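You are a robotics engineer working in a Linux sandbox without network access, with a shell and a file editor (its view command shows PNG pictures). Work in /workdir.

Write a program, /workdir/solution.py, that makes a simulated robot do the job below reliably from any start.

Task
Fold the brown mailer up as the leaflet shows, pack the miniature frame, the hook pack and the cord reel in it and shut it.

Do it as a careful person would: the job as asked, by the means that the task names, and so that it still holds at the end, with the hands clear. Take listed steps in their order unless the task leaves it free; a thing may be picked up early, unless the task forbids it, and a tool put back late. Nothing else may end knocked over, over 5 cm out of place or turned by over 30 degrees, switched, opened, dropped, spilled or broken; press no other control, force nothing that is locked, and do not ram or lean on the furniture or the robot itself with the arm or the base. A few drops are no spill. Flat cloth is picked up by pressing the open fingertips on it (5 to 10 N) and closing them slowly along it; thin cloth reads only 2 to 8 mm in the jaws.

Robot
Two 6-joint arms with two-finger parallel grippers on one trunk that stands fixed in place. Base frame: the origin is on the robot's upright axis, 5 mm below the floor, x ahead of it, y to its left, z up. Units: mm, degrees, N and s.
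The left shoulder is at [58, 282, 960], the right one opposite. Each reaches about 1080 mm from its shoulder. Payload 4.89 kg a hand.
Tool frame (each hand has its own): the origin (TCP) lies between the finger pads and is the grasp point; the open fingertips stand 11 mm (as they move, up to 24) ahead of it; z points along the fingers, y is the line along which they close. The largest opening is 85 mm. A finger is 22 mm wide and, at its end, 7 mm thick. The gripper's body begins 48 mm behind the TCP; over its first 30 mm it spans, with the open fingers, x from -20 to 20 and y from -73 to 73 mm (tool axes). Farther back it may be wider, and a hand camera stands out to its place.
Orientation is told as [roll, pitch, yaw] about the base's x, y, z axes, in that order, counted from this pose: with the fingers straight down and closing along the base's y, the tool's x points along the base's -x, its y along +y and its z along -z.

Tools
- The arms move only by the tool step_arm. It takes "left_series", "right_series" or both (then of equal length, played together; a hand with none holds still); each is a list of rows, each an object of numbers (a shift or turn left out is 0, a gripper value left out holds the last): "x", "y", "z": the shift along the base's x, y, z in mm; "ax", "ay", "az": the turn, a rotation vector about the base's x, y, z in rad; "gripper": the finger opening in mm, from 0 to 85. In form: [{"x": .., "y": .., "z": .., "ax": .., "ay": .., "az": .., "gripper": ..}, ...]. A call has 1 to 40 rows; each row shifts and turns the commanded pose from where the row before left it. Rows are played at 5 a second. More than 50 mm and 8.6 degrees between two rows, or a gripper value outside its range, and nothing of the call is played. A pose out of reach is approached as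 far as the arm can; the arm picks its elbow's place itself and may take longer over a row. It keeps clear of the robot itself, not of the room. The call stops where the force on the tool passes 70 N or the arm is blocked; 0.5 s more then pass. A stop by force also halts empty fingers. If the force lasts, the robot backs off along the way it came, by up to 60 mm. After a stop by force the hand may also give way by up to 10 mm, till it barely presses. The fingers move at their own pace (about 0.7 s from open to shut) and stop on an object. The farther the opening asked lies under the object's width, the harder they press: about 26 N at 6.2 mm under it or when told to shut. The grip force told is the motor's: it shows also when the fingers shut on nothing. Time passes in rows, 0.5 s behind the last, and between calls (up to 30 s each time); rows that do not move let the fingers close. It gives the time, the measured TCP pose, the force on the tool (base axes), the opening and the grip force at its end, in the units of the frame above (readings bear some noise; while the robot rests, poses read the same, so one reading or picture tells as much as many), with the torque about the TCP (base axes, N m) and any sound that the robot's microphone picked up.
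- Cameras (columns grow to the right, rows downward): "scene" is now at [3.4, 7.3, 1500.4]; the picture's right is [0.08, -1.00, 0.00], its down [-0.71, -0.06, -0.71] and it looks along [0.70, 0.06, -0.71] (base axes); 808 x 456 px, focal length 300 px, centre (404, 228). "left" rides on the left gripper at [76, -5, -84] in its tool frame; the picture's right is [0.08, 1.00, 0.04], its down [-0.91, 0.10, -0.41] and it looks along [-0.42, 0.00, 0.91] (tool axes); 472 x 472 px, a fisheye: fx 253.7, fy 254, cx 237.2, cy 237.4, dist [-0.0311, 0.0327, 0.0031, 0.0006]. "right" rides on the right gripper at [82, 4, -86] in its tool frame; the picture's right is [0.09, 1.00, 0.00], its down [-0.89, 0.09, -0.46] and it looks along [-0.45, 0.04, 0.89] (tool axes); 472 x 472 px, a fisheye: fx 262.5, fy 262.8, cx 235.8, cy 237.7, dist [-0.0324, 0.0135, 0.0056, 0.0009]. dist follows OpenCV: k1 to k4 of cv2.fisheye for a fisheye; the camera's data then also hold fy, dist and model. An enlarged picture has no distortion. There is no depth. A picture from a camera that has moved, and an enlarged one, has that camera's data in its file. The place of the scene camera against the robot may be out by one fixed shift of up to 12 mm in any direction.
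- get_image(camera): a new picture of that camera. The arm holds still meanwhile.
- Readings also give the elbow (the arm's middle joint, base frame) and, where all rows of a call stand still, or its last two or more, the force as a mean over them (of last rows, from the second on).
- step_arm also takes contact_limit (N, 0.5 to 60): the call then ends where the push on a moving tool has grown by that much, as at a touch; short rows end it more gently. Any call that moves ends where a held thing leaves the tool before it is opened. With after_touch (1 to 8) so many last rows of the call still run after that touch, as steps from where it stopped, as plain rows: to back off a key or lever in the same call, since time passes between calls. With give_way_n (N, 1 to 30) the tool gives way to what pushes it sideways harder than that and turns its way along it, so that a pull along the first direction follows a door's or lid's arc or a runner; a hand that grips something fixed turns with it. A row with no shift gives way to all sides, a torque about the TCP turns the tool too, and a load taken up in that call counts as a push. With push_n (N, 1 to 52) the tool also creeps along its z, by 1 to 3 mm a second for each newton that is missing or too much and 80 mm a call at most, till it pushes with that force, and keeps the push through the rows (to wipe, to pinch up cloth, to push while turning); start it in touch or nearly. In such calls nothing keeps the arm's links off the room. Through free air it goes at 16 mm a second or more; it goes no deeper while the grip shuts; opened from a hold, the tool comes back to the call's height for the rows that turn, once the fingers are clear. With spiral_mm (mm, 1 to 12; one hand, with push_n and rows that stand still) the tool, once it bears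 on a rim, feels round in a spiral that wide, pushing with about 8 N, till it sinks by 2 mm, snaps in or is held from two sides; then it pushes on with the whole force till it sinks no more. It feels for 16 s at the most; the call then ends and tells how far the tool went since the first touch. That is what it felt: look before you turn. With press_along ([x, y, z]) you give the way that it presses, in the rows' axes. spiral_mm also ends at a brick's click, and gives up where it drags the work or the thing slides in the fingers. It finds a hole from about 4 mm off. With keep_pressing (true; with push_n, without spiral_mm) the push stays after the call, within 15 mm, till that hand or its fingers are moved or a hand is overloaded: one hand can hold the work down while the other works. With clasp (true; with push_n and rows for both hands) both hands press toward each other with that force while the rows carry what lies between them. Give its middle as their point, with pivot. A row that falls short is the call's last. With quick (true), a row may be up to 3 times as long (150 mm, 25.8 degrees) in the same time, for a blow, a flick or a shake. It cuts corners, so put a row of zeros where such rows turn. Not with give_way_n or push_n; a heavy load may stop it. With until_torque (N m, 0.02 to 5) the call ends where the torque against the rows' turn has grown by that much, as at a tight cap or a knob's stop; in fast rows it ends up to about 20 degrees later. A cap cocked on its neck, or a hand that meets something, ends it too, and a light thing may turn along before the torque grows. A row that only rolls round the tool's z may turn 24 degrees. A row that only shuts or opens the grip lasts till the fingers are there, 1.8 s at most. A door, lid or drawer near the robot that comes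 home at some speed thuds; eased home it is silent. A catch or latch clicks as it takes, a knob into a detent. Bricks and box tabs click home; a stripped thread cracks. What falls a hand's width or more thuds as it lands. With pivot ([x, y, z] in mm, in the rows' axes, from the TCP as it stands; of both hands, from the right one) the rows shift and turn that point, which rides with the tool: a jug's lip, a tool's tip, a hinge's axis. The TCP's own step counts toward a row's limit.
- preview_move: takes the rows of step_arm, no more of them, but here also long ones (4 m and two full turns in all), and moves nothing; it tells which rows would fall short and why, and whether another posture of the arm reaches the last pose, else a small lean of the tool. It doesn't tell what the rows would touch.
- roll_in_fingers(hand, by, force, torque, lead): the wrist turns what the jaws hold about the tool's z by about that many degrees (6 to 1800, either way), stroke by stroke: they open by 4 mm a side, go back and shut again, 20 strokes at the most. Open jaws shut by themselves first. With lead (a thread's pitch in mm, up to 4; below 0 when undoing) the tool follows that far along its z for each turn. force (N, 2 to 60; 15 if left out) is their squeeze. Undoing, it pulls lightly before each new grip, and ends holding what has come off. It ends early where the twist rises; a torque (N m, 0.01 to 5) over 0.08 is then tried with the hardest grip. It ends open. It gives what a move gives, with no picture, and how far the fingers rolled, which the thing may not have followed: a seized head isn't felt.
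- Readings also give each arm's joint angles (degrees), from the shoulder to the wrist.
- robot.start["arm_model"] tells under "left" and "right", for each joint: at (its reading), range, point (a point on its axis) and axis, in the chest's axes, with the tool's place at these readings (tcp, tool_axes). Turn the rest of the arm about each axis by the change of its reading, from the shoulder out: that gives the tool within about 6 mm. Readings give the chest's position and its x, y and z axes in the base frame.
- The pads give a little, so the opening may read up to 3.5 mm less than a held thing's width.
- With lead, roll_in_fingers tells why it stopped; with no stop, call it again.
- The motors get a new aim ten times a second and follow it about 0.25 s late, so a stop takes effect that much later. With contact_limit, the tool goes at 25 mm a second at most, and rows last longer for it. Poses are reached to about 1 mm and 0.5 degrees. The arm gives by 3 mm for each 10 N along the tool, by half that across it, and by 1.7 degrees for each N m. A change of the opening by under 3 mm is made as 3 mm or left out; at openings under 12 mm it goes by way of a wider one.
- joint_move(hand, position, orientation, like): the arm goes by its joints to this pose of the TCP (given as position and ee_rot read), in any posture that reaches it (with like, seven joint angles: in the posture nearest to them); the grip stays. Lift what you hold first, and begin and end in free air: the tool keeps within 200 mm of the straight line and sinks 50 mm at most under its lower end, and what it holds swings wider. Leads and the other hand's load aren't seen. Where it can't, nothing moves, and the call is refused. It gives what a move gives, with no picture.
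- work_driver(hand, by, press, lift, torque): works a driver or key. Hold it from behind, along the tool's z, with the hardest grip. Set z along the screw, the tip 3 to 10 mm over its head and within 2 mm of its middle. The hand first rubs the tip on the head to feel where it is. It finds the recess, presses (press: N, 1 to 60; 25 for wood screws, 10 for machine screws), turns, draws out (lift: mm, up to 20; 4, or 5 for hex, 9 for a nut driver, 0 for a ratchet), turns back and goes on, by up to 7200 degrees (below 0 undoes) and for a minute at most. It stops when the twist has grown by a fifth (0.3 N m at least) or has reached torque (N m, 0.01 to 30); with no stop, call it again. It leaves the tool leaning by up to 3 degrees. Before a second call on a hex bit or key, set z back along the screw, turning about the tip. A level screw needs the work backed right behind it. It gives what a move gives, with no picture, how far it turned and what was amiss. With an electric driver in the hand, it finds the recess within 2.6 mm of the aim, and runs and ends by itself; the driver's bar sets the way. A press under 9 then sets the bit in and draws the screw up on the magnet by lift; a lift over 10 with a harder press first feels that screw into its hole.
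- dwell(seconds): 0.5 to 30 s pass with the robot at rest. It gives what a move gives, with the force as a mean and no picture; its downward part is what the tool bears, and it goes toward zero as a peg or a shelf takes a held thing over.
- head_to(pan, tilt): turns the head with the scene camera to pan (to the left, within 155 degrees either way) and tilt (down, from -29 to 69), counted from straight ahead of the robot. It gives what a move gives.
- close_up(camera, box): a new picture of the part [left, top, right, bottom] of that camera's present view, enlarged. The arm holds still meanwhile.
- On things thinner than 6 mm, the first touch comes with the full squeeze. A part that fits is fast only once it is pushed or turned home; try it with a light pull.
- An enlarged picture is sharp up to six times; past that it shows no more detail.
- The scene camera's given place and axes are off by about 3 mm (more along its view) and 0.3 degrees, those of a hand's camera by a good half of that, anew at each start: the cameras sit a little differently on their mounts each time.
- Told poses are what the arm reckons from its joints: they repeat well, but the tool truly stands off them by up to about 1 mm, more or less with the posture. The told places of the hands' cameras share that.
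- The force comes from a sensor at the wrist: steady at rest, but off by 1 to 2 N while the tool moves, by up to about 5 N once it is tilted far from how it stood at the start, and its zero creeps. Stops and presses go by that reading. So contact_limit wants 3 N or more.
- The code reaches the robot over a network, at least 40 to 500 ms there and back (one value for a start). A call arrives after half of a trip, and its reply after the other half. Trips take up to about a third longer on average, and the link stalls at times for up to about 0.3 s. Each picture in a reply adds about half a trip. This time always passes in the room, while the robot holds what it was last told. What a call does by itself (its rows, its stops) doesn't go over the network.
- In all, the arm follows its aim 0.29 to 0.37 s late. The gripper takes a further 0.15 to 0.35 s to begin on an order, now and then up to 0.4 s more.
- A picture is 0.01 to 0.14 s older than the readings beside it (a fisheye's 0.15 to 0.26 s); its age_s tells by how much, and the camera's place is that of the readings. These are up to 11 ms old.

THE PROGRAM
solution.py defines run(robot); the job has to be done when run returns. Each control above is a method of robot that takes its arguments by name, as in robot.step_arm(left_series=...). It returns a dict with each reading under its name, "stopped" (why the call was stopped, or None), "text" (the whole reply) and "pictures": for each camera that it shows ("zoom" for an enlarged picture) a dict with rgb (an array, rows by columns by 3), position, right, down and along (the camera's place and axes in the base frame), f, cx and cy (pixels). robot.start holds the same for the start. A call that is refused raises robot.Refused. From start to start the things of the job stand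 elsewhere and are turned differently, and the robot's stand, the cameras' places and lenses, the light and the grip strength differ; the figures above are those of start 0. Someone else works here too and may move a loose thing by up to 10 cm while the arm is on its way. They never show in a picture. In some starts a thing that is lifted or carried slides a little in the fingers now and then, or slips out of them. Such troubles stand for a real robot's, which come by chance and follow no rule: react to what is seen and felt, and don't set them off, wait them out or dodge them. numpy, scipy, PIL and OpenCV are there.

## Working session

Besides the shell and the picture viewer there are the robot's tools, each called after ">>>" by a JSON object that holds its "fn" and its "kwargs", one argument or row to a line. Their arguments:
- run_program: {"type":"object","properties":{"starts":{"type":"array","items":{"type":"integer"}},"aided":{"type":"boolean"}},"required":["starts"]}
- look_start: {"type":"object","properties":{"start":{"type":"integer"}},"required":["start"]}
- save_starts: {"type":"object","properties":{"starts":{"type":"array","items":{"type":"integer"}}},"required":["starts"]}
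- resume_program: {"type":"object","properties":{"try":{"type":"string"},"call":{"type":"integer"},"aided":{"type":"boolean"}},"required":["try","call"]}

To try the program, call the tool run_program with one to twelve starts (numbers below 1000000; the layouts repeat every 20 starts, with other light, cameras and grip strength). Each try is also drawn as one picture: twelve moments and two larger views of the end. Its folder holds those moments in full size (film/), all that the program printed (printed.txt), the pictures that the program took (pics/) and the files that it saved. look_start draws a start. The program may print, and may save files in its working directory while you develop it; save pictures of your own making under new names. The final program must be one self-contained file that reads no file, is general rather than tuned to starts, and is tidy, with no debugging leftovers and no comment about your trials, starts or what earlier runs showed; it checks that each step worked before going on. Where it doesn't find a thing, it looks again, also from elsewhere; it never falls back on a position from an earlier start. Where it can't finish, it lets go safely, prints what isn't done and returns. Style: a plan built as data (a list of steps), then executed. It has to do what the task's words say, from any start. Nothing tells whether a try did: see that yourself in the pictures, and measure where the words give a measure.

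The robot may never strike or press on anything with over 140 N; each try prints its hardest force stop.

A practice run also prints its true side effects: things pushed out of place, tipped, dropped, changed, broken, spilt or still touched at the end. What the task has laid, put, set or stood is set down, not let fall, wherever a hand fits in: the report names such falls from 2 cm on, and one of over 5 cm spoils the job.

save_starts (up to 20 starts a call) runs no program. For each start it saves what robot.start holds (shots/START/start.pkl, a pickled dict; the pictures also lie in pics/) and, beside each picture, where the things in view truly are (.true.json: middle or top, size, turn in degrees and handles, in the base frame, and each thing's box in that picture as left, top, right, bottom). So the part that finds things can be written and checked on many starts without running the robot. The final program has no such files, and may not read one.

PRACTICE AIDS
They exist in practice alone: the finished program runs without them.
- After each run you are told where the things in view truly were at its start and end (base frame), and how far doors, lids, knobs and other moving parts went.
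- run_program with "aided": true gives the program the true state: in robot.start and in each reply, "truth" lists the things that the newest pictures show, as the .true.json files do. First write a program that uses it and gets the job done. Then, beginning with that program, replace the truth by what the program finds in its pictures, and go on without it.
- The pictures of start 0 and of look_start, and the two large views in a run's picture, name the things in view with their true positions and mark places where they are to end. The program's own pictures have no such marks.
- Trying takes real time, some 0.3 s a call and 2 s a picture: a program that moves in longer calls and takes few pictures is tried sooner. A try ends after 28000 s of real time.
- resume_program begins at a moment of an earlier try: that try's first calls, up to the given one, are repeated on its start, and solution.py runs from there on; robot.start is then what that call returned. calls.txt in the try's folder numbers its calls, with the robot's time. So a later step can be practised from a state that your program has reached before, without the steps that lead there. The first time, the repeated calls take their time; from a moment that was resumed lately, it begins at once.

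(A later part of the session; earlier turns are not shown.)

```bash
cd /workdir && ls && ls dev src
```

```text
dev
pics
runs
shots
solution.py
src
start0
dev:
arm.py
b.sh
e1.py
e_back2.py
e_front.py
e_full.py
geom.py
kin.py
l.sh
leaf.png
m.png
m.py
ortho.png
orthos.py
place.py
scenes0.png
scenes1.png
t_find.py
tables.pkl
xlib.py

src:
a_geometry.py
b_rig.py
c_sight.py
d_folds.py
```

```bash
cd /workdir && cat src/a_geometry.py src/b_rig.py src/c_sight.py
```

```text
from collections import namedtuple

import cv2
import numpy as np
from scipy.spatial.transform import Rotation

HANDS = ("left", "right")
DOWN = np.diag([-1.0, 1.0, -1.0])
OPEN = 85.0

# A hand's pose: the point midway between the fingertips, the tool's axes and the opening.
Pose = namedtuple("Pose", "tip axes grip")


def vec(*values):
    return np.array(values, float)


def sin(degrees):
    return np.sin(np.radians(degrees))


def cos(degrees):
    return np.cos(np.radians(degrees))


def spin(axis, degrees):
    """The rotation about an axis, given as "x", "y", "z" or a unit vector."""
    if isinstance(axis, str):
        axis = np.eye(3)["xyz".index(axis)]
    return cv2.Rodrigues(np.radians(degrees) * np.asarray(axis, float))[0]


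def tool_axes(camera, lean=0.0, toward=0.0):
    """Fingers down with the camera at one bearing, then the hand leant toward another."""
    return spin((-sin(toward), cos(toward), 0), lean) @ spin("z", camera - 180) @ DOWN


def finger_reach(grip):
    """How far the fingertips stand ahead of the TCP at an opening."""
    return np.sqrt(57.5 ** 2 - (grip / 2 - 5.5) ** 2) - 33.0


def tcp_of(pose):
    return pose.tip - pose.axes[:, 2] * finger_reach(pose.grip)


class Frame:
    """Axes at a place in the base frame; they may be mirrored, which mirrors a motion."""

    def __init__(self, origin, axes):
        self.origin, self.axes = np.asarray(origin, float), axes

    def point(self, local):
        return self.origin + np.asarray(local, float) @ self.axes.T

    def local(self, point):
        return (np.asarray(point, float) - self.origin) @ self.axes

    def pose(self, tip, axes, grip=0.0):
        handed = np.diag([1.0, np.sign(np.linalg.det(self.axes)), 1.0])
        return Pose(self.point(tip), self.axes @ axes @ handed, float(grip))

    def moved(self, shift=(0, 0, 0), turn=0.0):
        return Frame(self.point(shift), self.axes @ spin("z", turn))

    def side(self, sign):
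        return Frame(self.origin, self.axes @ np.diag([sign, 1.0, 1.0]))


class Trouble(Exception):
    """A step cannot go on as planned."""


class Rig:
    """Moves the hands along lists of poses and keeps the newest readings."""

    def __init__(self, robot):
        self.robot = robot
        self.state = dict(robot.start)
        self.aim = {hand: self.pose(hand) for hand in HANDS}

    def call(self, control, **arguments):
        reply = getattr(self.robot, control)(**arguments)
        self.state.update(reply)
        return reply

    def width(self, hand):
        return float(np.clip(self.state[hand + "_width"], 0, OPEN))

    def force(self, hand):
        return vec(*self.state[hand + "_contact_force"])

    def pose(self, hand, grip=None):
        """The measured pose, with the tip reckoned for the measured or a given opening."""
        grip = self.width(hand) if grip is None else grip
        axes = Rotation.from_euler("xyz", self.state[hand + "_ee_rot"], degrees=True).as_matrix() @ DOWN
        return Pose(self.state[hand + "_position"] + axes[:, 2] * finger_reach(grip), axes, grip)

    def rows(self, paths, step, turn):
        """The rows that lead the hands through their poses together."""
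        series = {hand: [] for hand in paths}
        at = {hand: self.aim[hand] for hand in paths}
        for index in range(max(len(path) for path in paths.values())):
            goals = {hand: path[min(index, len(path) - 1)] for hand, path in paths.items()}
            changes = {hand: np.r_[tcp_of(goal) - tcp_of(at[hand]),
                                   Rotation.from_matrix(goal.axes @ at[hand].axes.T).as_rotvec()]
                       for hand, goal in goals.items()}
            count = 1 + int(max(max(np.linalg.norm(change[:3]) / step, np.degrees(np.linalg.norm(change[3:])) / turn)
                                for change in changes.values()))
            for hand, change in changes.items():
                row = dict(zip(("x", "y", "z", "ax", "ay", "az"), (change / count).tolist()))
                grip = {"gripper": goals[hand].grip} if goals[hand].grip != at[hand].grip else {}
                series[hand] += [{**row, **grip}] + [row] * (count - 1)
            at = goals
        return series

    def move(self, paths, step=45.0, turn=8.0, settle=0, **options):
        """Plays {hand: pose or poses}; returns why it was stopped, or None."""
        paths = {hand: [path] if isinstance(path, Pose) else path for hand, path in paths.items()}
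        series = {hand: rows + [{"x": 0.0}] * settle for hand, rows in self.rows(paths, step, turn).items()}
        stopped = None
        for first in range(0, max(len(rows) for rows in series.values()), 40):
            part = {hand + "_series": rows[first:first + 40] for hand, rows in series.items()}
            reply = self.call("step_arm", **part, **options)
            stopped = "out of reach" if "out of reach" in reply["text"] else reply["stopped"]
            if stopped:
                break
        for hand, path in paths.items():
            self.aim[hand] = path[-1]
        for hand in HANDS if stopped else paths if "push_n" in options else ():
            self.aim[hand] = self.pose(hand, self.aim[hand].grip)
        return stopped


# The blank, in its own frame: x to its right, y toward the lid, z up from the table.
CARD = 3.0
HALF_X, HALF_Y = 88.2, 56.4
EAR_X, WING_X = 85.0, 77.0
WALL, LID, TUCK = 53.1, 109.5, 49.0
WALL_TOP, INNER = 6.8, 52.0

# A panel lies toward +y of its crease, which is its x axis; the crease has a place and a turn on the parent.
Panel = namedtuple("Panel", "name parent place turn mirror outline")


def even(*half):
    return list(half) + [(-x, y) for x, y in reversed(half)]


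def blank():
    wall = even((86.5, 0), (86.5, WALL))
    ear = [(-3, 0), (-3, 54), (-37, 54), (-51.5, 29), (-51.5, 0)]
    wing = [(-2.5, 0), (-4.5, 13), (-12.5, 23), (-25.5, 33), (-48.5, 45), (-88.5, 45), (-102.5, 0)]
    panels = [Panel("floor", None, (0, 0), 0, 1, even((HALF_X, -HALF_Y), (HALF_X, HALF_Y))),
              Panel("front", "floor", (0, -HALF_Y), 180, -1, wall),
              Panel("back", "floor", (0, HALF_Y), 0, 1, wall),
              Panel("lid", "back", (0, WALL), 0, 1, even((78.5, 0), (78.5, LID))),
              Panel("tuck", "lid", (0, LID), 0, 1, even((73, 0), (73, 30), (67, 43), (54, TUCK)))]
    for side, sign in (("left", -1), ("right", 1)):
        panels += [Panel(side + " front ear", "front", (sign * EAR_X, 0), -90 * sign, sign, ear),
                   Panel(side + " back ear", "back", (sign * EAR_X, 0), -90 * sign, sign, ear),
                   Panel(side + " wing", "lid", (sign * WING_X, 0), -90 * sign, sign, wing),
                   Panel(side + " outer", "floor", (sign * HALF_X, 0), -90 * sign, sign, even((59, 0), (59, WALL))),
                   Panel(side + " top", side + " outer", (0, WALL), 0, 1, even((54, 0), (54, WALL_TOP))),
                   Panel(side + " inner", side + " top", (0, WALL_TOP), 0, 1, even((54, 0), (54, INNER + 1)))]
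    return panels


PANELS = blank()


def finely(outline, parts=6):
    outline = np.asarray(outline, float)
    return np.linspace(outline, np.roll(outline, -1, 0), parts, endpoint=False, axis=1).reshape(-1, outline.shape[1])


def slab(frame, outline, heights):
    """The outline at several heights: together they cover the solid in a picture."""
    outline = finely(outline)
    return [frame.point(np.c_[outline, np.full(len(outline), height)]) for height in heights]


def standing(state):
    return Frame((state["x"], state["y"], state["z"]), spin("z", state["yaw"]))


def mailer_shape(state):
    """The mailer's faces for a state: its place, and the angles of the creases that are bent."""
    frames, faces = {None: standing(state).moved((0, 0, CARD / 2))}, []
    for panel in PANELS:
        crease = frames[panel.parent].moved((*panel.place, 0), panel.turn).side(panel.mirror)
        frames[panel.name] = Frame(crease.origin, crease.axes @ spin("x", state.get(panel.name, 0)))
        faces += slab(frames[panel.name], panel.outline, (-1, 1))
    return faces


def climb(score, state, steps, halvings):
    """Changes the named values by their steps, then by ever smaller ones, as long as the score rises."""
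    best = score(state)
    for scale in 0.5 ** np.arange(halvings + 1):
        for _ in range(12):
            before = best
            for name, step in steps.items():
                for change in (step * scale, -step * scale):
                    trial = {**state, name: state.get(name, 0) + change}
                    value = score(trial)
                    if value > best:
                        state, best = trial, value
                        break
            if best == before:
                break
    return state


def tint_of(rgb):
    """Log ratios red to green and green to blue: they stay the same in light and shade."""
    logs = np.log(cv2.GaussianBlur(rgb.astype(np.float32), (0, 0), 1.0) + 4)
    return logs[..., :2] - logs[..., 1:]


def table_tint(rgb):
    """The tint of the green table top, against which a camera's other colours are judged."""
    tint = cv2.blur(tint_of(rgb), (7, 7))[rgb.max(2) > 60]
    tint = tint[(tint[:, 1] < 0.35) & (tint[:, 1] > -0.15) & (tint[:, 0] < 0.06)]
    greenness = tint[:, 1] - tint[:, 0]
    typical = np.median(tint[greenness > np.percentile(greenness, 96)], 0)
    for _ in range(5):
        typical = np.median(tint[np.linalg.norm(tint - typical, axis=1) < 0.07], 0)
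    return typical


def ramp(values, zero, one):
    return np.clip((values - zero) / (one - zero), 0, 1)


class View:
    """A picture with its camera, and how much each pixel looks like card or like the table."""

    def __init__(self, picture, green):
        self.picture, self.rgb = picture, np.asarray(picture["rgb"])
        self.axes = np.column_stack([picture[name] for name in ("right", "down", "along")])
        self.red, self.yellow = np.moveaxis(tint_of(self.rgb) - green, 2, 0)
        self.bright = cv2.GaussianBlur(self.rgb.max(2).astype(np.float32), (0, 0), 1.0)
        self.lit = ramp(self.bright, 25, 50)
        warm = ramp(self.red + self.yellow / 2, 0.14, 0.28)
        self.card = self.lit * warm * ramp(self.yellow, 0.6, 0.45) * ramp(self.yellow, -0.05, 0.03)
        self.table = self.lit * (1 - warm) * ramp(self.yellow - self.red / 2, -0.13, -0.07) * ramp(self.red, -0.2, -0.12)

    def pixels(self, points):
        picture = self.picture
        x, y, z = ((points - picture["position"]) @ self.axes).T
        if picture.get("model") == "fisheye":
            radius = np.maximum(np.hypot(x, y), 1e-6)
            angle = np.minimum(np.arctan2(radius, z), 1.6)
            scale = angle * np.polyval([*picture["dist"][::-1], 1], angle ** 2) / radius
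        else:
            scale = 1 / np.maximum(z, 1)
        return np.c_[picture["f"] * x * scale + picture["cx"], picture.get("fy", picture["f"]) * y * scale + picture["cy"]]

    def cover(self, faces):
        """The mask of the pixels that these faces cover."""
        mask = np.zeros(self.rgb.shape[:2], np.uint8)
        corners = np.round(self.pixels(np.vstack(faces)) * 16).astype(np.int32)
        for face in np.split(corners, np.cumsum([len(face) for face in faces])[:-1]):
            cv2.fillPoly(mask, [face], 1, shift=4)
        return mask

    def from_above(self, layer, grid):
        """A layer of the picture at a grid of points in the room."""
        where = self.pixels(grid.reshape(-1, 3)).reshape(*grid.shape[:2], 2).astype(np.float32)
        return cv2.remap(layer.astype(np.float32), where, None, cv2.INTER_LINEAR)


def grid_on(frame, xs, ys):
    x, y = np.meshgrid(xs, ys)
    return frame.point(np.stack([x, y, 0 * x], -1))


def fit_mailer(views, state, steps, halvings):
    """The state whose outline holds the most card and the least table, and the share of card within it."""
    layers = [(view.card - view.table - 0.25 * view.lit * (1 - view.card - view.table)).astype(np.float32) for view in views]

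    def score(trial):
        faces = mailer_shape(trial)
        return sum(float((layer * view.cover(faces)).sum()) for view, layer in zip(views, layers))
    state = climb(score, state, steps, halvings)
    masks = [view.cover(mailer_shape(state)) for view in views]
    card = sum((view.card * mask).sum() for view, mask in zip(views, masks))
    table = sum((view.table * mask).sum() for view, mask in zip(views, masks))
    return state, card / max(card + table, 0.25 * sum(mask.sum() for mask in masks), 1)


def find_blank(view, height):
    """Searches the room in front of the robot for the flat blank."""
    cell, half = 6.0, 50
    grid = grid_on(Frame((0, 0, height), np.eye(3)), np.arange(-50, 1300, cell), np.arange(-850, 850, cell))
    layer = view.from_above(2 * view.card - view.lit, grid)
    matches = []
    for yaw in range(-180, 180, 5):
        shape = np.zeros((2 * half + 1, 2 * half + 1), np.float32)
        for face in mailer_shape(dict(x=half * cell, y=half * cell, z=0, yaw=yaw)):
            cv2.fillPoly(shape, [np.round(face[:, :2] / cell).astype(np.int32)], 1)
        pattern = 2 * shape - cv2.dilate(shape, np.ones((13, 13)))
        _, value, _, (column, row) = cv2.minMaxLoc(cv2.matchTemplate(layer, pattern, cv2.TM_CCORR))
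        matches.append((value, *grid[row + half, column + half], yaw))
    state = dict(zip(("x", "y", "z", "yaw"), max(matches)[1:]))
    return fit_mailer([view], state, dict(x=8, y=8, yaw=3), 3)


def find_corner(views, mailer):
    """The frame at the table's corner nearest the mailer's front left: x along the front edge, y into the top."""
    grid = grid_on(standing(mailer), np.arange(-420, 300, 4.0), np.arange(-320, 200, 4.0))
    hidden = [cv2.dilate(view.cover(mailer_shape(mailer)), np.ones((3, 3))) for view in views]
    layer = sum(view.from_above((2 * view.table - view.lit) * (1 - mask), grid) for view, mask in zip(views, hidden))

    def score(trial):
        return (layer * ramp(standing(trial).local(grid)[..., :2].min(-1), -2, 2)).sum()
    guesses = [dict(zip("xyz", standing(mailer).moved(turn=turn).point((-260, -130, 0))), yaw=mailer["yaw"] + turn)
               for turn in range(-40, 41, 10)]
    return climb(score, max(guesses, key=score), dict(x=32, y=32, yaw=6), 5)
```

```bash
cd /workdir && cat src/d_folds.py dev/xlib.py dev/e1.py dev/e_full.py dev/b.sh dev/l.sh
```

```text
def chain(lengths, angles, offset=CARD / 2):
    """The end of hinged panels that lie toward -y of a crease along x, offset toward their outside."""
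    point, slope = vec(0, 0, CARD / 2), 0.0
    for length, angle in zip(lengths, angles):
        slope += angle
        point += length * vec(0, -cos(slope), sin(slope))
    return point - offset * vec(0, sin(slope), cos(slope))


class Scoop:
    """Poses that bring a corner of the outer finger's pad to a flap, in the frame of its crease."""

    def __init__(self, crease, camera):
        self.crease, self.camera = crease, camera

    def __call__(self, point, roll, lean, yaw=0.0, grip=OPEN, corner=-11.0):
        turn = spin("x", lean) @ spin("y", roll) @ spin("z", yaw)
        return self.crease.pose(point - turn @ vec(corner, -grip / 2, 0), turn @ tool_axes(self.camera), grip)


def shifted(pose, shift):
    return pose._replace(tip=pose.tip + shift)


def raised(pose, height):
    return shifted(pose, vec(0, 0, height))


def backed(pose, distance):
    return shifted(pose, -distance * pose.axes[:, 2])


class Folder:
    def __init__(self, rig):
        self.rig = rig

    def own(self, hand):
        """The mailer's frame, mirrored so that +x is the side of this hand."""
        return self.box.side(1 if hand == "right" else -1)

    def go(self, hand, path, **options):
        stopped = self.rig.move({hand: path}, **options)
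        if stopped and "contact_limit" not in options:
            raise Trouble(stopped)
        return stopped

    def rest_pose(self, hand):
        return self.own(hand).pose((170, -60, 170), tool_axes(290, 10, 0), self.rig.aim[hand].grip)

    def hold(self, hand, pose):
        self.go(hand, [raised(pose, 90), pose])
        self.go(hand, pose, settle=7, push_n=30, keep_pressing=True, press_along=[0, 0, -1])

    def let_go(self, hand):
        self.go(hand, raised(self.rig.aim[hand], 100), step=25)
        self.rig.aim[hand] = self.rig.pose(hand, self.rig.aim[hand].grip)
        self.go(hand, self.rest_pose(hand))

    def feel(self, hand, direction, force, distance):
        """Goes on in small steps till that force opposes the hand, friction from below aside; returns the force."""
        unloaded = self.rig.force(hand)
        for _ in np.arange(0, distance, 1.2):
            self.go(hand, shifted(self.rig.aim[hand], 1.2 * direction), settle=3)
            load = self.rig.force(hand) - unloaded
            if -load @ direction - max(load[2], 0) * (direction[2] >= 0) > force:
                return -load @ direction
        raise Trouble("nothing was felt where the card should be")

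    def lift_tuck(self, hand, crease):
        """Presses a pad against the tuck's edge and rolls it up; returns the scoop for the edge as felt."""
        length = WALL + LID + TUCK
        above = Scoop(crease, 0)(vec(0, -length - 6, 4), 0, 3, -5)
        self.go(hand, [raised(above, 90), above], settle=3)
        bearing = self.feel(hand, vec(0, 0, -1), 1.5, 10)
        self.go(hand, shifted(self.rig.aim[hand], crease.axes @ vec(0, 2, bearing / 2.5)), settle=3)
        push = self.feel(hand, crease.axes[:, 1], 2.5, 14)
        scoop = Scoop(Frame(crease.point((0, -6 - (push - 3.5) / 2, 4)) + self.rig.aim[hand].tip - above.tip, crease.axes), 0)
        log('edge', crease.local(scoop.crease.origin).round(1), round(bearing, 1), round(push, 1))
        stages = [(3.4, 0, 6, 3, -5), (6.7, 0, 16, 6, -4), (10, 0.8, 25, 10, -2), (16, 1.2, 25, 15, 0), (25, 2, 25, 20, 0)]
        self.go(hand, [scoop(chain([length + give], [np.degrees(np.arcsin(lift / length))]), *turn)
                       for lift, give, *turn in stages], turn=4)
        return scoop

    def raise_back(self, hand):
        rig = self.rig
        crease = self.own(hand).side(-1).moved((0, HALF_Y, 0), 180)
        scoop = self.lift_tuck(hand, crease)
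        self.go(hand, [scoop(chain((WALL, LID, TUCK + 2), (min(10, 0.7 * lid), lid, 4)), 25, min(40, 20 + lid / 2))
                       for lid in (10, 20, 30, 40, 50)], step=15)
        self.go(hand, [scoop(chain((WALL, LID, TUCK - depth), (10, 50, 2)), roll, 40, grip=grip)
                       for roll, depth, grip in ((12, 10, OPEN), (0, 20, OPEN), (0, 20, 60), (0, 20, 35), (0, 20, 15), (0, 20, 0))],
                step=8, settle=4)
        hinge = crease.point((0, 0, CARD / 2))
        outward = rig.aim[hand].tip - hinge
        self.feel(hand, outward / np.linalg.norm(outward), 5, 18)
        _, y, z = crease.local(rig.aim[hand].tip)
        slope = np.degrees(np.arctan2(z - CARD / 2, -y))

        def carried(angle):
            return crease.pose(chain([np.hypot(y, z - CARD / 2) + 2], [angle], 0) + (11, 0, 0),
                               spin("x", 90 - min(angle, 98)) @ tool_axes(0))
        self.go(hand, [carried(angle) for angle in np.linspace(slope, 112, 8)], step=15, settle=18)
        self.go(hand, [carried(angle) for angle in (98, 85)], step=20)
        free = carried(85)._replace(grip=50)
        self.go(hand, [free, free, free, backed(free, 70)], step=20)

    def set_back(self, hand, top=170):
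        crease = self.own(hand).side(-1).moved((0, HALF_Y, 0), 180)

        def behind(angle, radius, lean=30):
            return crease.pose(chain([radius], [angle], CARD / 2 + 8 * min(1, abs(150 - angle) / 50)), spin("x", lean) @ tool_axes(0))
        self.go(hand, [raised(behind(42, 225), 80), behind(42, 225), behind(42, 190)])
        self.go(hand, [behind(angle, 190) for angle in (55, 70, 85, 100)] + [behind(100, 42)], step=15)
        self.go(hand, [behind(angle, 42) for angle in np.linspace(112, top, 6)], step=5, settle=25)
        self.go(hand, [behind(120, 42), behind(90, 42, 35), behind(75, 42, 35), behind(70, 120, 25), behind(70, 260, 15)], step=25)
        self.go(hand, [self.own(hand).pose((190, 60, 250), tool_axes(340)), self.rest_pose(hand)])

    def drag(self, hand, pose, shift):
        self.go(hand, [raised(pose, 90), pose])
        self.go(hand, pose, settle=5, push_n=12, press_along=[0, 0, -1])
        self.go(hand, [shifted(self.rig.aim[hand], share * shift) for share in (1.06, 1)], step=6, settle=2, push_n=12, press_along=[0, 0, -1])
        self.bear_down(hand, 40)

    def raise_front(self, hand, top=142):
        scoop = Scoop(self.own(hand).moved((26, -HALF_Y, 0)), 180)

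        def on_edge(angle, radius):
            return backed(scoop(chain([radius], [angle]), 0, 27, grip=60, corner=0), -14)

        def on_face(angle, offset=CARD / 2):
            return scoop(chain([38], [angle], offset), 0, 30, grip=60, corner=0)
        self.go(hand, [raised(on_edge(0, WALL + 15), 100), on_edge(0, WALL + 15)])
        self.go(hand, [on_edge(angle, WALL - 2) for angle in (0, 15, 30, 45, 60)], step=6)
        self.go(hand, [on_face(angle) for angle in np.linspace(75, top, 5)], step=6, settle=20)
        self.go(hand, [on_face(110), on_face(85), on_face(70, 8), backed(on_face(70, 8), 70)], step=20)

    def handle(self, hand, tilt=0.0):
        pivot = self.own(hand).moved((HALF_X, 0, 0))
        pivot = Frame(pivot.origin, pivot.axes @ spin("y", tilt))
        return pivot.pose((32 - HALF_X, -HALF_Y, 8), tool_axes(0, 18, 0))

    def grab(self, hand, shift=None):
        pose = self.handle(hand)
        self.go(hand, [raised(pose, 100)._replace(grip=50), pose._replace(grip=50)])
        self.go(hand, pose, settle=4)
        if shift is not None:
            self.go(hand, shifted(pose, shift), step=10)
        self.bear_down(hand)

    def bear_down(self, hand, force=30):
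        self.go(hand, self.rig.aim[hand], settle=7, push_n=force, keep_pressing=True, press_along=[0, 0, -1])

    def ease(self, hand):
        self.go(hand, self.rig.aim[hand], settle=7, push_n=2, press_along=[0, 0, -1])

    def release(self, hand):
        self.ease(hand)
        clear = raised(self.rig.aim[hand], 2.5)
        self.go(hand, [clear, clear._replace(grip=40)], settle=3)
        self.let_go(hand)

    def fold_ear(self, hand, end, top=165):
        side = self.own(hand)
        hinge = Frame(side.point((EAR_X, HALF_Y * end, 0)), side.axes @ np.diag([1.0, -end, 1.0]))
        axes = tool_axes(270, 40, 12) if end < 0 else tool_axes(90, 42, 30)

        def beside(angle, radius, height):
            normal = vec(sin(angle), -cos(angle), 0)
            offset = 11 * abs(normal @ axes[:, 0]) + 9 * abs(normal @ axes[:, 1]) + CARD / 2
            return hinge.pose(vec(radius * cos(angle), radius * sin(angle), height) + offset * normal, axes)
        self.go(hand, [hinge.pose((80, 50, 85), axes), hinge.pose((80, -55, 70), axes), hinge.pose((38, -55, 30), axes)])
        stages = [(-25, 48, 28), (0, 48, 28), (20, 47, 24), (40, 45, 19), (60, 43, 14), (80, 42, 11), (100, 42, 11), (120, 42, 11), (140, 42, 11), (top, 42, 11)]
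        self.go(hand, [beside(*stage) for stage in stages], step=8, settle=25)
        self.go(hand, [beside(145, 40, 11), beside(125, 37, 11), beside(100, 35, 11), raised(beside(95, 35, 11), 70)], step=15)

    def right_walls(self, hand):
        side = self.own(hand)
        axes = tool_axes(270, 40, 0)
        self.go(hand, [side.pose(tip, axes) for tip in ((160, 0, 105), (160, 120, 105), (112, 120, 105))])
        self.go(hand, [side.pose(tip, axes) for tip in ((112, 70, 105), (112, 95, 105), (160, 95, 105))], step=10)

    def raise_side(self, hand, holder):
        scoop = Scoop(self.own(hand).moved((HALF_X, 11, 0), 90).side(-1), 0)
        length = WALL + WALL_TOP + INNER
        outside, under = (scoop(vec(0, -reach, 12), 0, 45) for reach in (length + 20, length - 14))
        self.go(hand, [raised(outside, 90), outside])
        self.ease(holder)
        self.go(holder, raised(self.handle(holder, 7), 2), turn=2)
        self.go(hand, under)
        self.go(holder, raised(self.handle(holder), -1), turn=2)
        self.bear_down(holder)
        self.go(hand, [scoop(chain([length - 12], [angle], CARD / 2 + 10 * max(0, 1 - angle / 35)), 0, 45)
                       for angle in (15, 25, 35, 45, 55)], step=15)
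        self.go(hand, [scoop(chain([radius], [angle]), 0, 42)
                       for angle, radius in ((72, 90), (85, 70), (90, 44), (93, 44))], step=12, settle=20)
        self.go(hand, [scoop(chain([radius], [angle]), 0, 42) for angle, radius in ((85, 70), (70, 100), (60, 125), (60, 140))], step=20)

    def roll_side(self, hand):
        crease = self.own(hand).moved((HALF_X, 0, 0), 90).side(-1)

        def inner_pad(outer, top, inner, radius, lean, grip, offset=CARD / 2):
            point = chain((WALL, WALL_TOP, radius), (outer, top, inner), offset)
            return crease.pose(point - spin("x", lean) @ vec(0, grip / 2, 0), spin("x", lean) @ tool_axes(0), grip)
        start = inner_pad(42, 5, 0, 40, 40, 0, 12)
        self.go(hand, [raised(start, 70), start])
        stages = [(70, 8, 5, 40, 40, 0, 9), (85, 20, 10, 38, 30, 0, 9), (88, 40, 15, 36, 20, 50, 7), (88, 65, 20, 34, 15, 58, 3),
                  (90, 80, 30, 34, 10, 52), (90, 85, 40, 34, 8, 42), (90, 90, 55, 34, 4, 32), (90, 90, 70, 34, 0, 22),
                  (90, 90, 82, 34, 0, 15), (90, 90, 90, 34, 0, 9), (90, 90, 98, 34, 0, 0)]
        self.go(hand, [inner_pad(*stage) for stage in stages for _ in range(3)], step=8)
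        self.seat_tabs(hand)

    def seat_tabs(self, hand):
        side = self.own(hand)

        def pinch(height, lean=0, grip=0):
            return side.pose((EAR_X, 0, height), tool_axes(270, lean, 180), grip)
        self.go(hand, pinch(30), step=3, settle=3)
        self.go(hand, [pinch(23), pinch(23, 13)], step=3, turn=3, settle=2)
        self.go(hand, [pinch(23, 13, 34)] * 3 + [pinch(23, 0, 34)])
        self.go(hand, [pinch(68, 0, 34), pinch(68)], settle=2)
        self.go(hand, pinch(60))
        self.go(hand, pinch(60), settle=15, push_n=25, press_along=[0, 0, -1])
        self.let_go(hand)

    def lid_crease(self, hand):
        """The lid's crease, with the upright lid at 90 degrees and +x toward this hand's side."""
        return self.own(hand).moved((0, HALF_Y, WALL), 180).side(-1)

    def on_tuck(self, hand, lid, tuck, depth, across=0.0, lean=0.0, grip=0.0):
        point = chain((LID, TUCK - depth), (90 + lid, tuck), 0) + (across, 0, 0)
        return self.lid_crease(hand).pose(point, spin("x", -lid - tuck) @ tool_axes(0, lean, 0), grip)

    def grab_lid(self, hand):
        self.go(hand, [raised(self.rest_pose(hand), 80), self.on_tuck(hand, -15, 15, -35, -10, 15, OPEN), self.on_tuck(hand, -15, 10, 30, -10, 15, OPEN)])
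        self.go(hand, [self.on_tuck(hand, -8, 0, 30, -10, 15, 14)] * 4 + [self.on_tuck(hand, -8, 0, 62, -20, 15, 14)], step=12)
        self.go(hand, self.on_tuck(hand, -8, 0, 62, -20, 15), settle=3)
        self.bear_down(hand, 12)

    def fold_wing(self, hand, top=168):
        crease = self.lid_crease(hand)
        lid = Frame(crease.point((WING_X, 0, CARD / 2)), crease.axes @ spin("x", 8))
        axes = tool_axes(90, 45, 25)

        def beside(angle, gap=0.0):
            normal = vec(sin(angle), -cos(angle), 0)
            offset = 11 * abs(normal @ axes[:, 0]) + 9 * abs(normal @ axes[:, 1]) + CARD / 2 + gap
            return lid.pose(vec(36 * cos(angle), 36 * sin(angle), 66) + offset * normal, axes)
        self.go(hand, [lid.pose((90, 40, 80), axes), lid.pose((85, -25, 70), axes), beside(0, 10)])
        for angles in ((0, 20, 40), (60, 80, 100), (120, 140)):
            self.go(hand, [beside(angle) for angle in angles], step=8)
        self.go(hand, beside(top), step=8, settle=22)
        self.go(hand, [beside(140), beside(110), beside(80), beside(70, 40)], step=15)
        self.go(hand, self.rest_pose(hand))

    def hold_side(self, hand):
        axes = tool_axes(270, 38, 0)
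        pose = self.own(hand).pose(vec(86, 0, WALL + CARD + 4) + 20 * vec(cos(38), 0, -sin(38)), axes, 40)
        self.go(hand, [backed(pose, 60), pose])
        self.bear_down(hand, 35)

    def fold_tuck(self, hand):
        self.go(hand, [self.on_tuck(hand, -8, 0, 41, 15, 15, 14), self.on_tuck(hand, -8, 0, 41, 15, 15)], step=12, settle=3)
        self.go(hand, [self.on_tuck(hand, -8 - 52 * share, 112 * share, 41, 15, 15) for share in np.linspace(0.1, 1, 10)], step=10, settle=22)
        self.go(hand, [self.on_tuck(hand, -8 - 52 * share, 112 * share, 41, 15, 15) for share in (0.85, 0.7, 0.55)], step=15)
        free = self.rig.aim[hand]._replace(grip=50)
        self.go(hand, [free, free, free, backed(free, 70)], step=20)

    def shut_lid(self, hand):
        crease = self.lid_crease(hand)

        def on_lid(lid, lean, grip=0.0, offset=CARD / 2):
            turn = spin("x", lean)
            return crease.pose(chain([LID - 25], [90 + lid], offset) + turn @ vec(0, grip / 2, 0), turn @ tool_axes(0), grip)

        def astride(lid, tuck):
            _, y, z = chain((LID, 20), (90 + lid, tuck)) - chain([LID - 25], [90 + lid], 4)
            return on_lid(lid, np.degrees(np.arctan2(z, y)), np.hypot(y, z), 4)
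        start = on_lid(-55, 15, 0, 14)
        self.go(hand, [raised(self.rig.aim[hand], 40), raised(shifted(start, -45 * crease.axes[:, 1]), 120), shifted(start, -45 * crease.axes[:, 1])])
        self.go(hand, [on_lid(-25, 40, 0, 10), on_lid(0, 40, 0, 9)], step=12)
        for lid in (15, 30, 45, 58):
            self.go(hand, on_lid(lid, 38, 0, CARD / 2 + 8 * abs(sin(52 - lid))), step=8)
        self.go(hand, [on_lid(58, 38, grip, 3) for grip in (14, 14, 28, 28, 42, 42)])
        self.rig.snap('c', (0, 0, 70), 170)
        for lid, tuck in ((58, 60), (58, 85), (58, 102), (58, 118), (66, 118), (75, 116)):
            self.go(hand, astride(lid, tuck), step=6, turn=4, settle=2)
        self.rig.snap('d', (0, 0, 70), 170)
        for lid, lean, grip in ((76, 10, 40), (80, 0, 50), (85, 0, 50), (90, 0, 50), (92, 0, 50)):
            self.go(hand, on_lid(lid, -lean, grip), step=5, settle=2)
        self.go(hand, raised(self.rig.aim[hand], 70))

import pickle,inspect
LOG=open('log.txt','w')
def log(*a):
    print(*a,file=LOG); LOG.flush()
SHORT={'front wall':'F','back wall':'B','lid':'lid','tuck flap':'tuck','left front ear':'eLF','right front ear':'eRF','left back ear':'eLB','right back ear':'eRB','left outer wall':'oL','right outer wall':'oR','left wall top':'tL','right wall top':'tR','left inner wall':'iL','right inner wall':'iR','left lid wing':'wL','right lid wing':'wR'}
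class X(Rig):
    def __init__(s,robot):
        if 'left_position' not in robot.start or not robot.start.get('truth'): robot.start.update(robot.dwell(seconds=0.5))
        Rig.__init__(s,robot); s.shown={}
        for h in HANDS:
            if s.state[h+'_finger_force']>5 or s.aim[h].grip<1.5: s.aim[h]=s.pose(h,0.)
        s.truth={t['name']:t for t in robot.start.get('truth') or []}
        s.true_frame()
    def true_frame(s):
        m=s.truth['brown mailer']; o=np.array(m['centre'],float); o[2]=getattr(s,'z',None) or m['foot_top_z'][0]-.3; s.z=o[2]; s.F=Frame(o,spin('z',m['yaw'])); return s.F
    def call(s,control,**a):
        r=Rig.call(s,control,**a)
        t={t['name']:t for t in r.get('truth') or []}; s.truth.update(t)
        ang=''
        for k,v in SHORT.items():
            q=t.get('brown mailer '+k)
            if q and abs(q['now']-s.shown.get(v,0))>0.9: s.shown[v]=q['now']; ang+=f" {v}={q['now']:.0f}"
        m=t.get('brown mailer'); f=lambda v:' '.join(f'{a:.0f}' for a in v)
        ms=''
        if m:
            now=np.r_[m['centre'],m['yaw']*1.3,m['tilt']*.8]
            if abs(now-s.shown.get('m',0)).max()>1.2: s.shown['m']=now; ms=f" box({f(s.F.local(m['centre']))} y{m['yaw']:.0f} t{m['tilt']})"
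        extra=[l[:80] for l in r['text'].split('\n') if not l.startswith(('left_','right_','time_s','chest','head pan','left joints','right joints','taken')) and 'times; it' not in l and 'so far' not in l]
        hs=''.join(f" {h[0].upper()}({f(s.F.local(s.pose(h).tip))}|{f(s.force(h)@s.F.axes)}|{s.width(h):.0f})" for h in HANDS if h+'_series' in a)
        tag=next(fr.function for fr in inspect.stack(0)[1:] if fr.function not in('move','go'))
        if ang or ms or extra or tag!='lift_edge': log(f"[{s.robot._n-1}] {tag}{hs}{ang}{ms} {extra or ''}".replace('-0 ','0 ').replace('-0|','0|'))
        return r
    def snap(s,name,c=(0,40,30),half=200):
        cam=s.robot.start.get('pictures',{}).get('scene') or getattr(s,'cam',None)
        if cam is None: cam=s.cam=s.robot.get_image(camera='scene')['pictures']['scene']
        P=s.F.point(c)-cam['position']; z=P@cam['along']
        x=cam['f']*(P@cam['right'])/z+cam['cx']; y=cam['f']*(P@cam['down'])/z+cam['cy']; d=cam['f']*half/z
        r=s.call('close_up',camera='scene',box=[int(x-d),int(y-d*.7),int(x+d),int(y+d*.7)])
        cv2.imwrite(name+'.png',r['pictures']['zoom']['rgb'][:,:,::-1])
    def hand_pic(s,h,name):
        r=s.call('get_image',camera=h); cv2.imwrite(name+'.png',r['pictures'][h]['rgb'][:,:,::-1])
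def run(robot):
    try: main(robot)
    except Trouble as e: log('TROUBLE',e)
def main(robot):
    x=X(robot); j=Folder(x); L,R=HANDS
    def loc(): j.box=x.true_frame()
    loc()
    j.grab_lid(L); loc(); j.fold_wing(R); j.release(L); loc()
    j.grab_lid(R); loc(); j.fold_wing(L); x.snap('a',(0,0,70),200); j.ease(R); j.go(R,x.aim[R]._replace(grip=14),settle=3); loc()
    j.hold_side(L); loc(); j.fold_tuck(R); x.snap('b',(0,0,70),200); loc(); j.shut_lid(R); j.let_go(L); x.snap('e',(0,0,40),170)
def main(robot):
    x=X(robot); j=Folder(x); L,R=HANDS
    def loc(): j.box=x.true_frame()
    loc()
    x.move({h:j.rest_pose(h) for h in HANDS})
    j.drag(R,j.box.pose((0,-25,9),tool_axes(0,32,270)),j.box.axes@vec(0,-45,0)); loc()
    j.raise_back(L); j.set_back(L); j.let_go(R); loc()
    j.hold(L,j.box.pose((-30,8,9),tool_axes(270,20,180))); loc()
    j.raise_front(R); j.go(R,j.rest_pose(R)); loc(); x.snap('a',(0,0,40),220)
    j.let_go(L); loc()
    j.grab(L,j.box.axes@vec(-20,70,0)); loc(); j.fold_ear(R,-1); j.fold_ear(R,1); j.go(R,j.rest_pose(R)); j.release(L); loc()
    j.grab(R); loc()
    j.fold_ear(L,-1); j.fold_ear(L,1); j.right_walls(L)
    j.raise_side(L,R); loc(); j.roll_side(L); x.snap('b',(0,0,40),170)
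#!/bin/bash
cd /workdir; cat src/a_geometry.py src/b_rig.py src/c_sight.py src/d_folds.py dev/xlib.py dev/e1.py > solution.py
#!/bin/bash
cd /workdir; d=$(ls -d runs/* | tail -1); sed -E 's/the force on the tool changed by as much.*//' $d/log.txt
```

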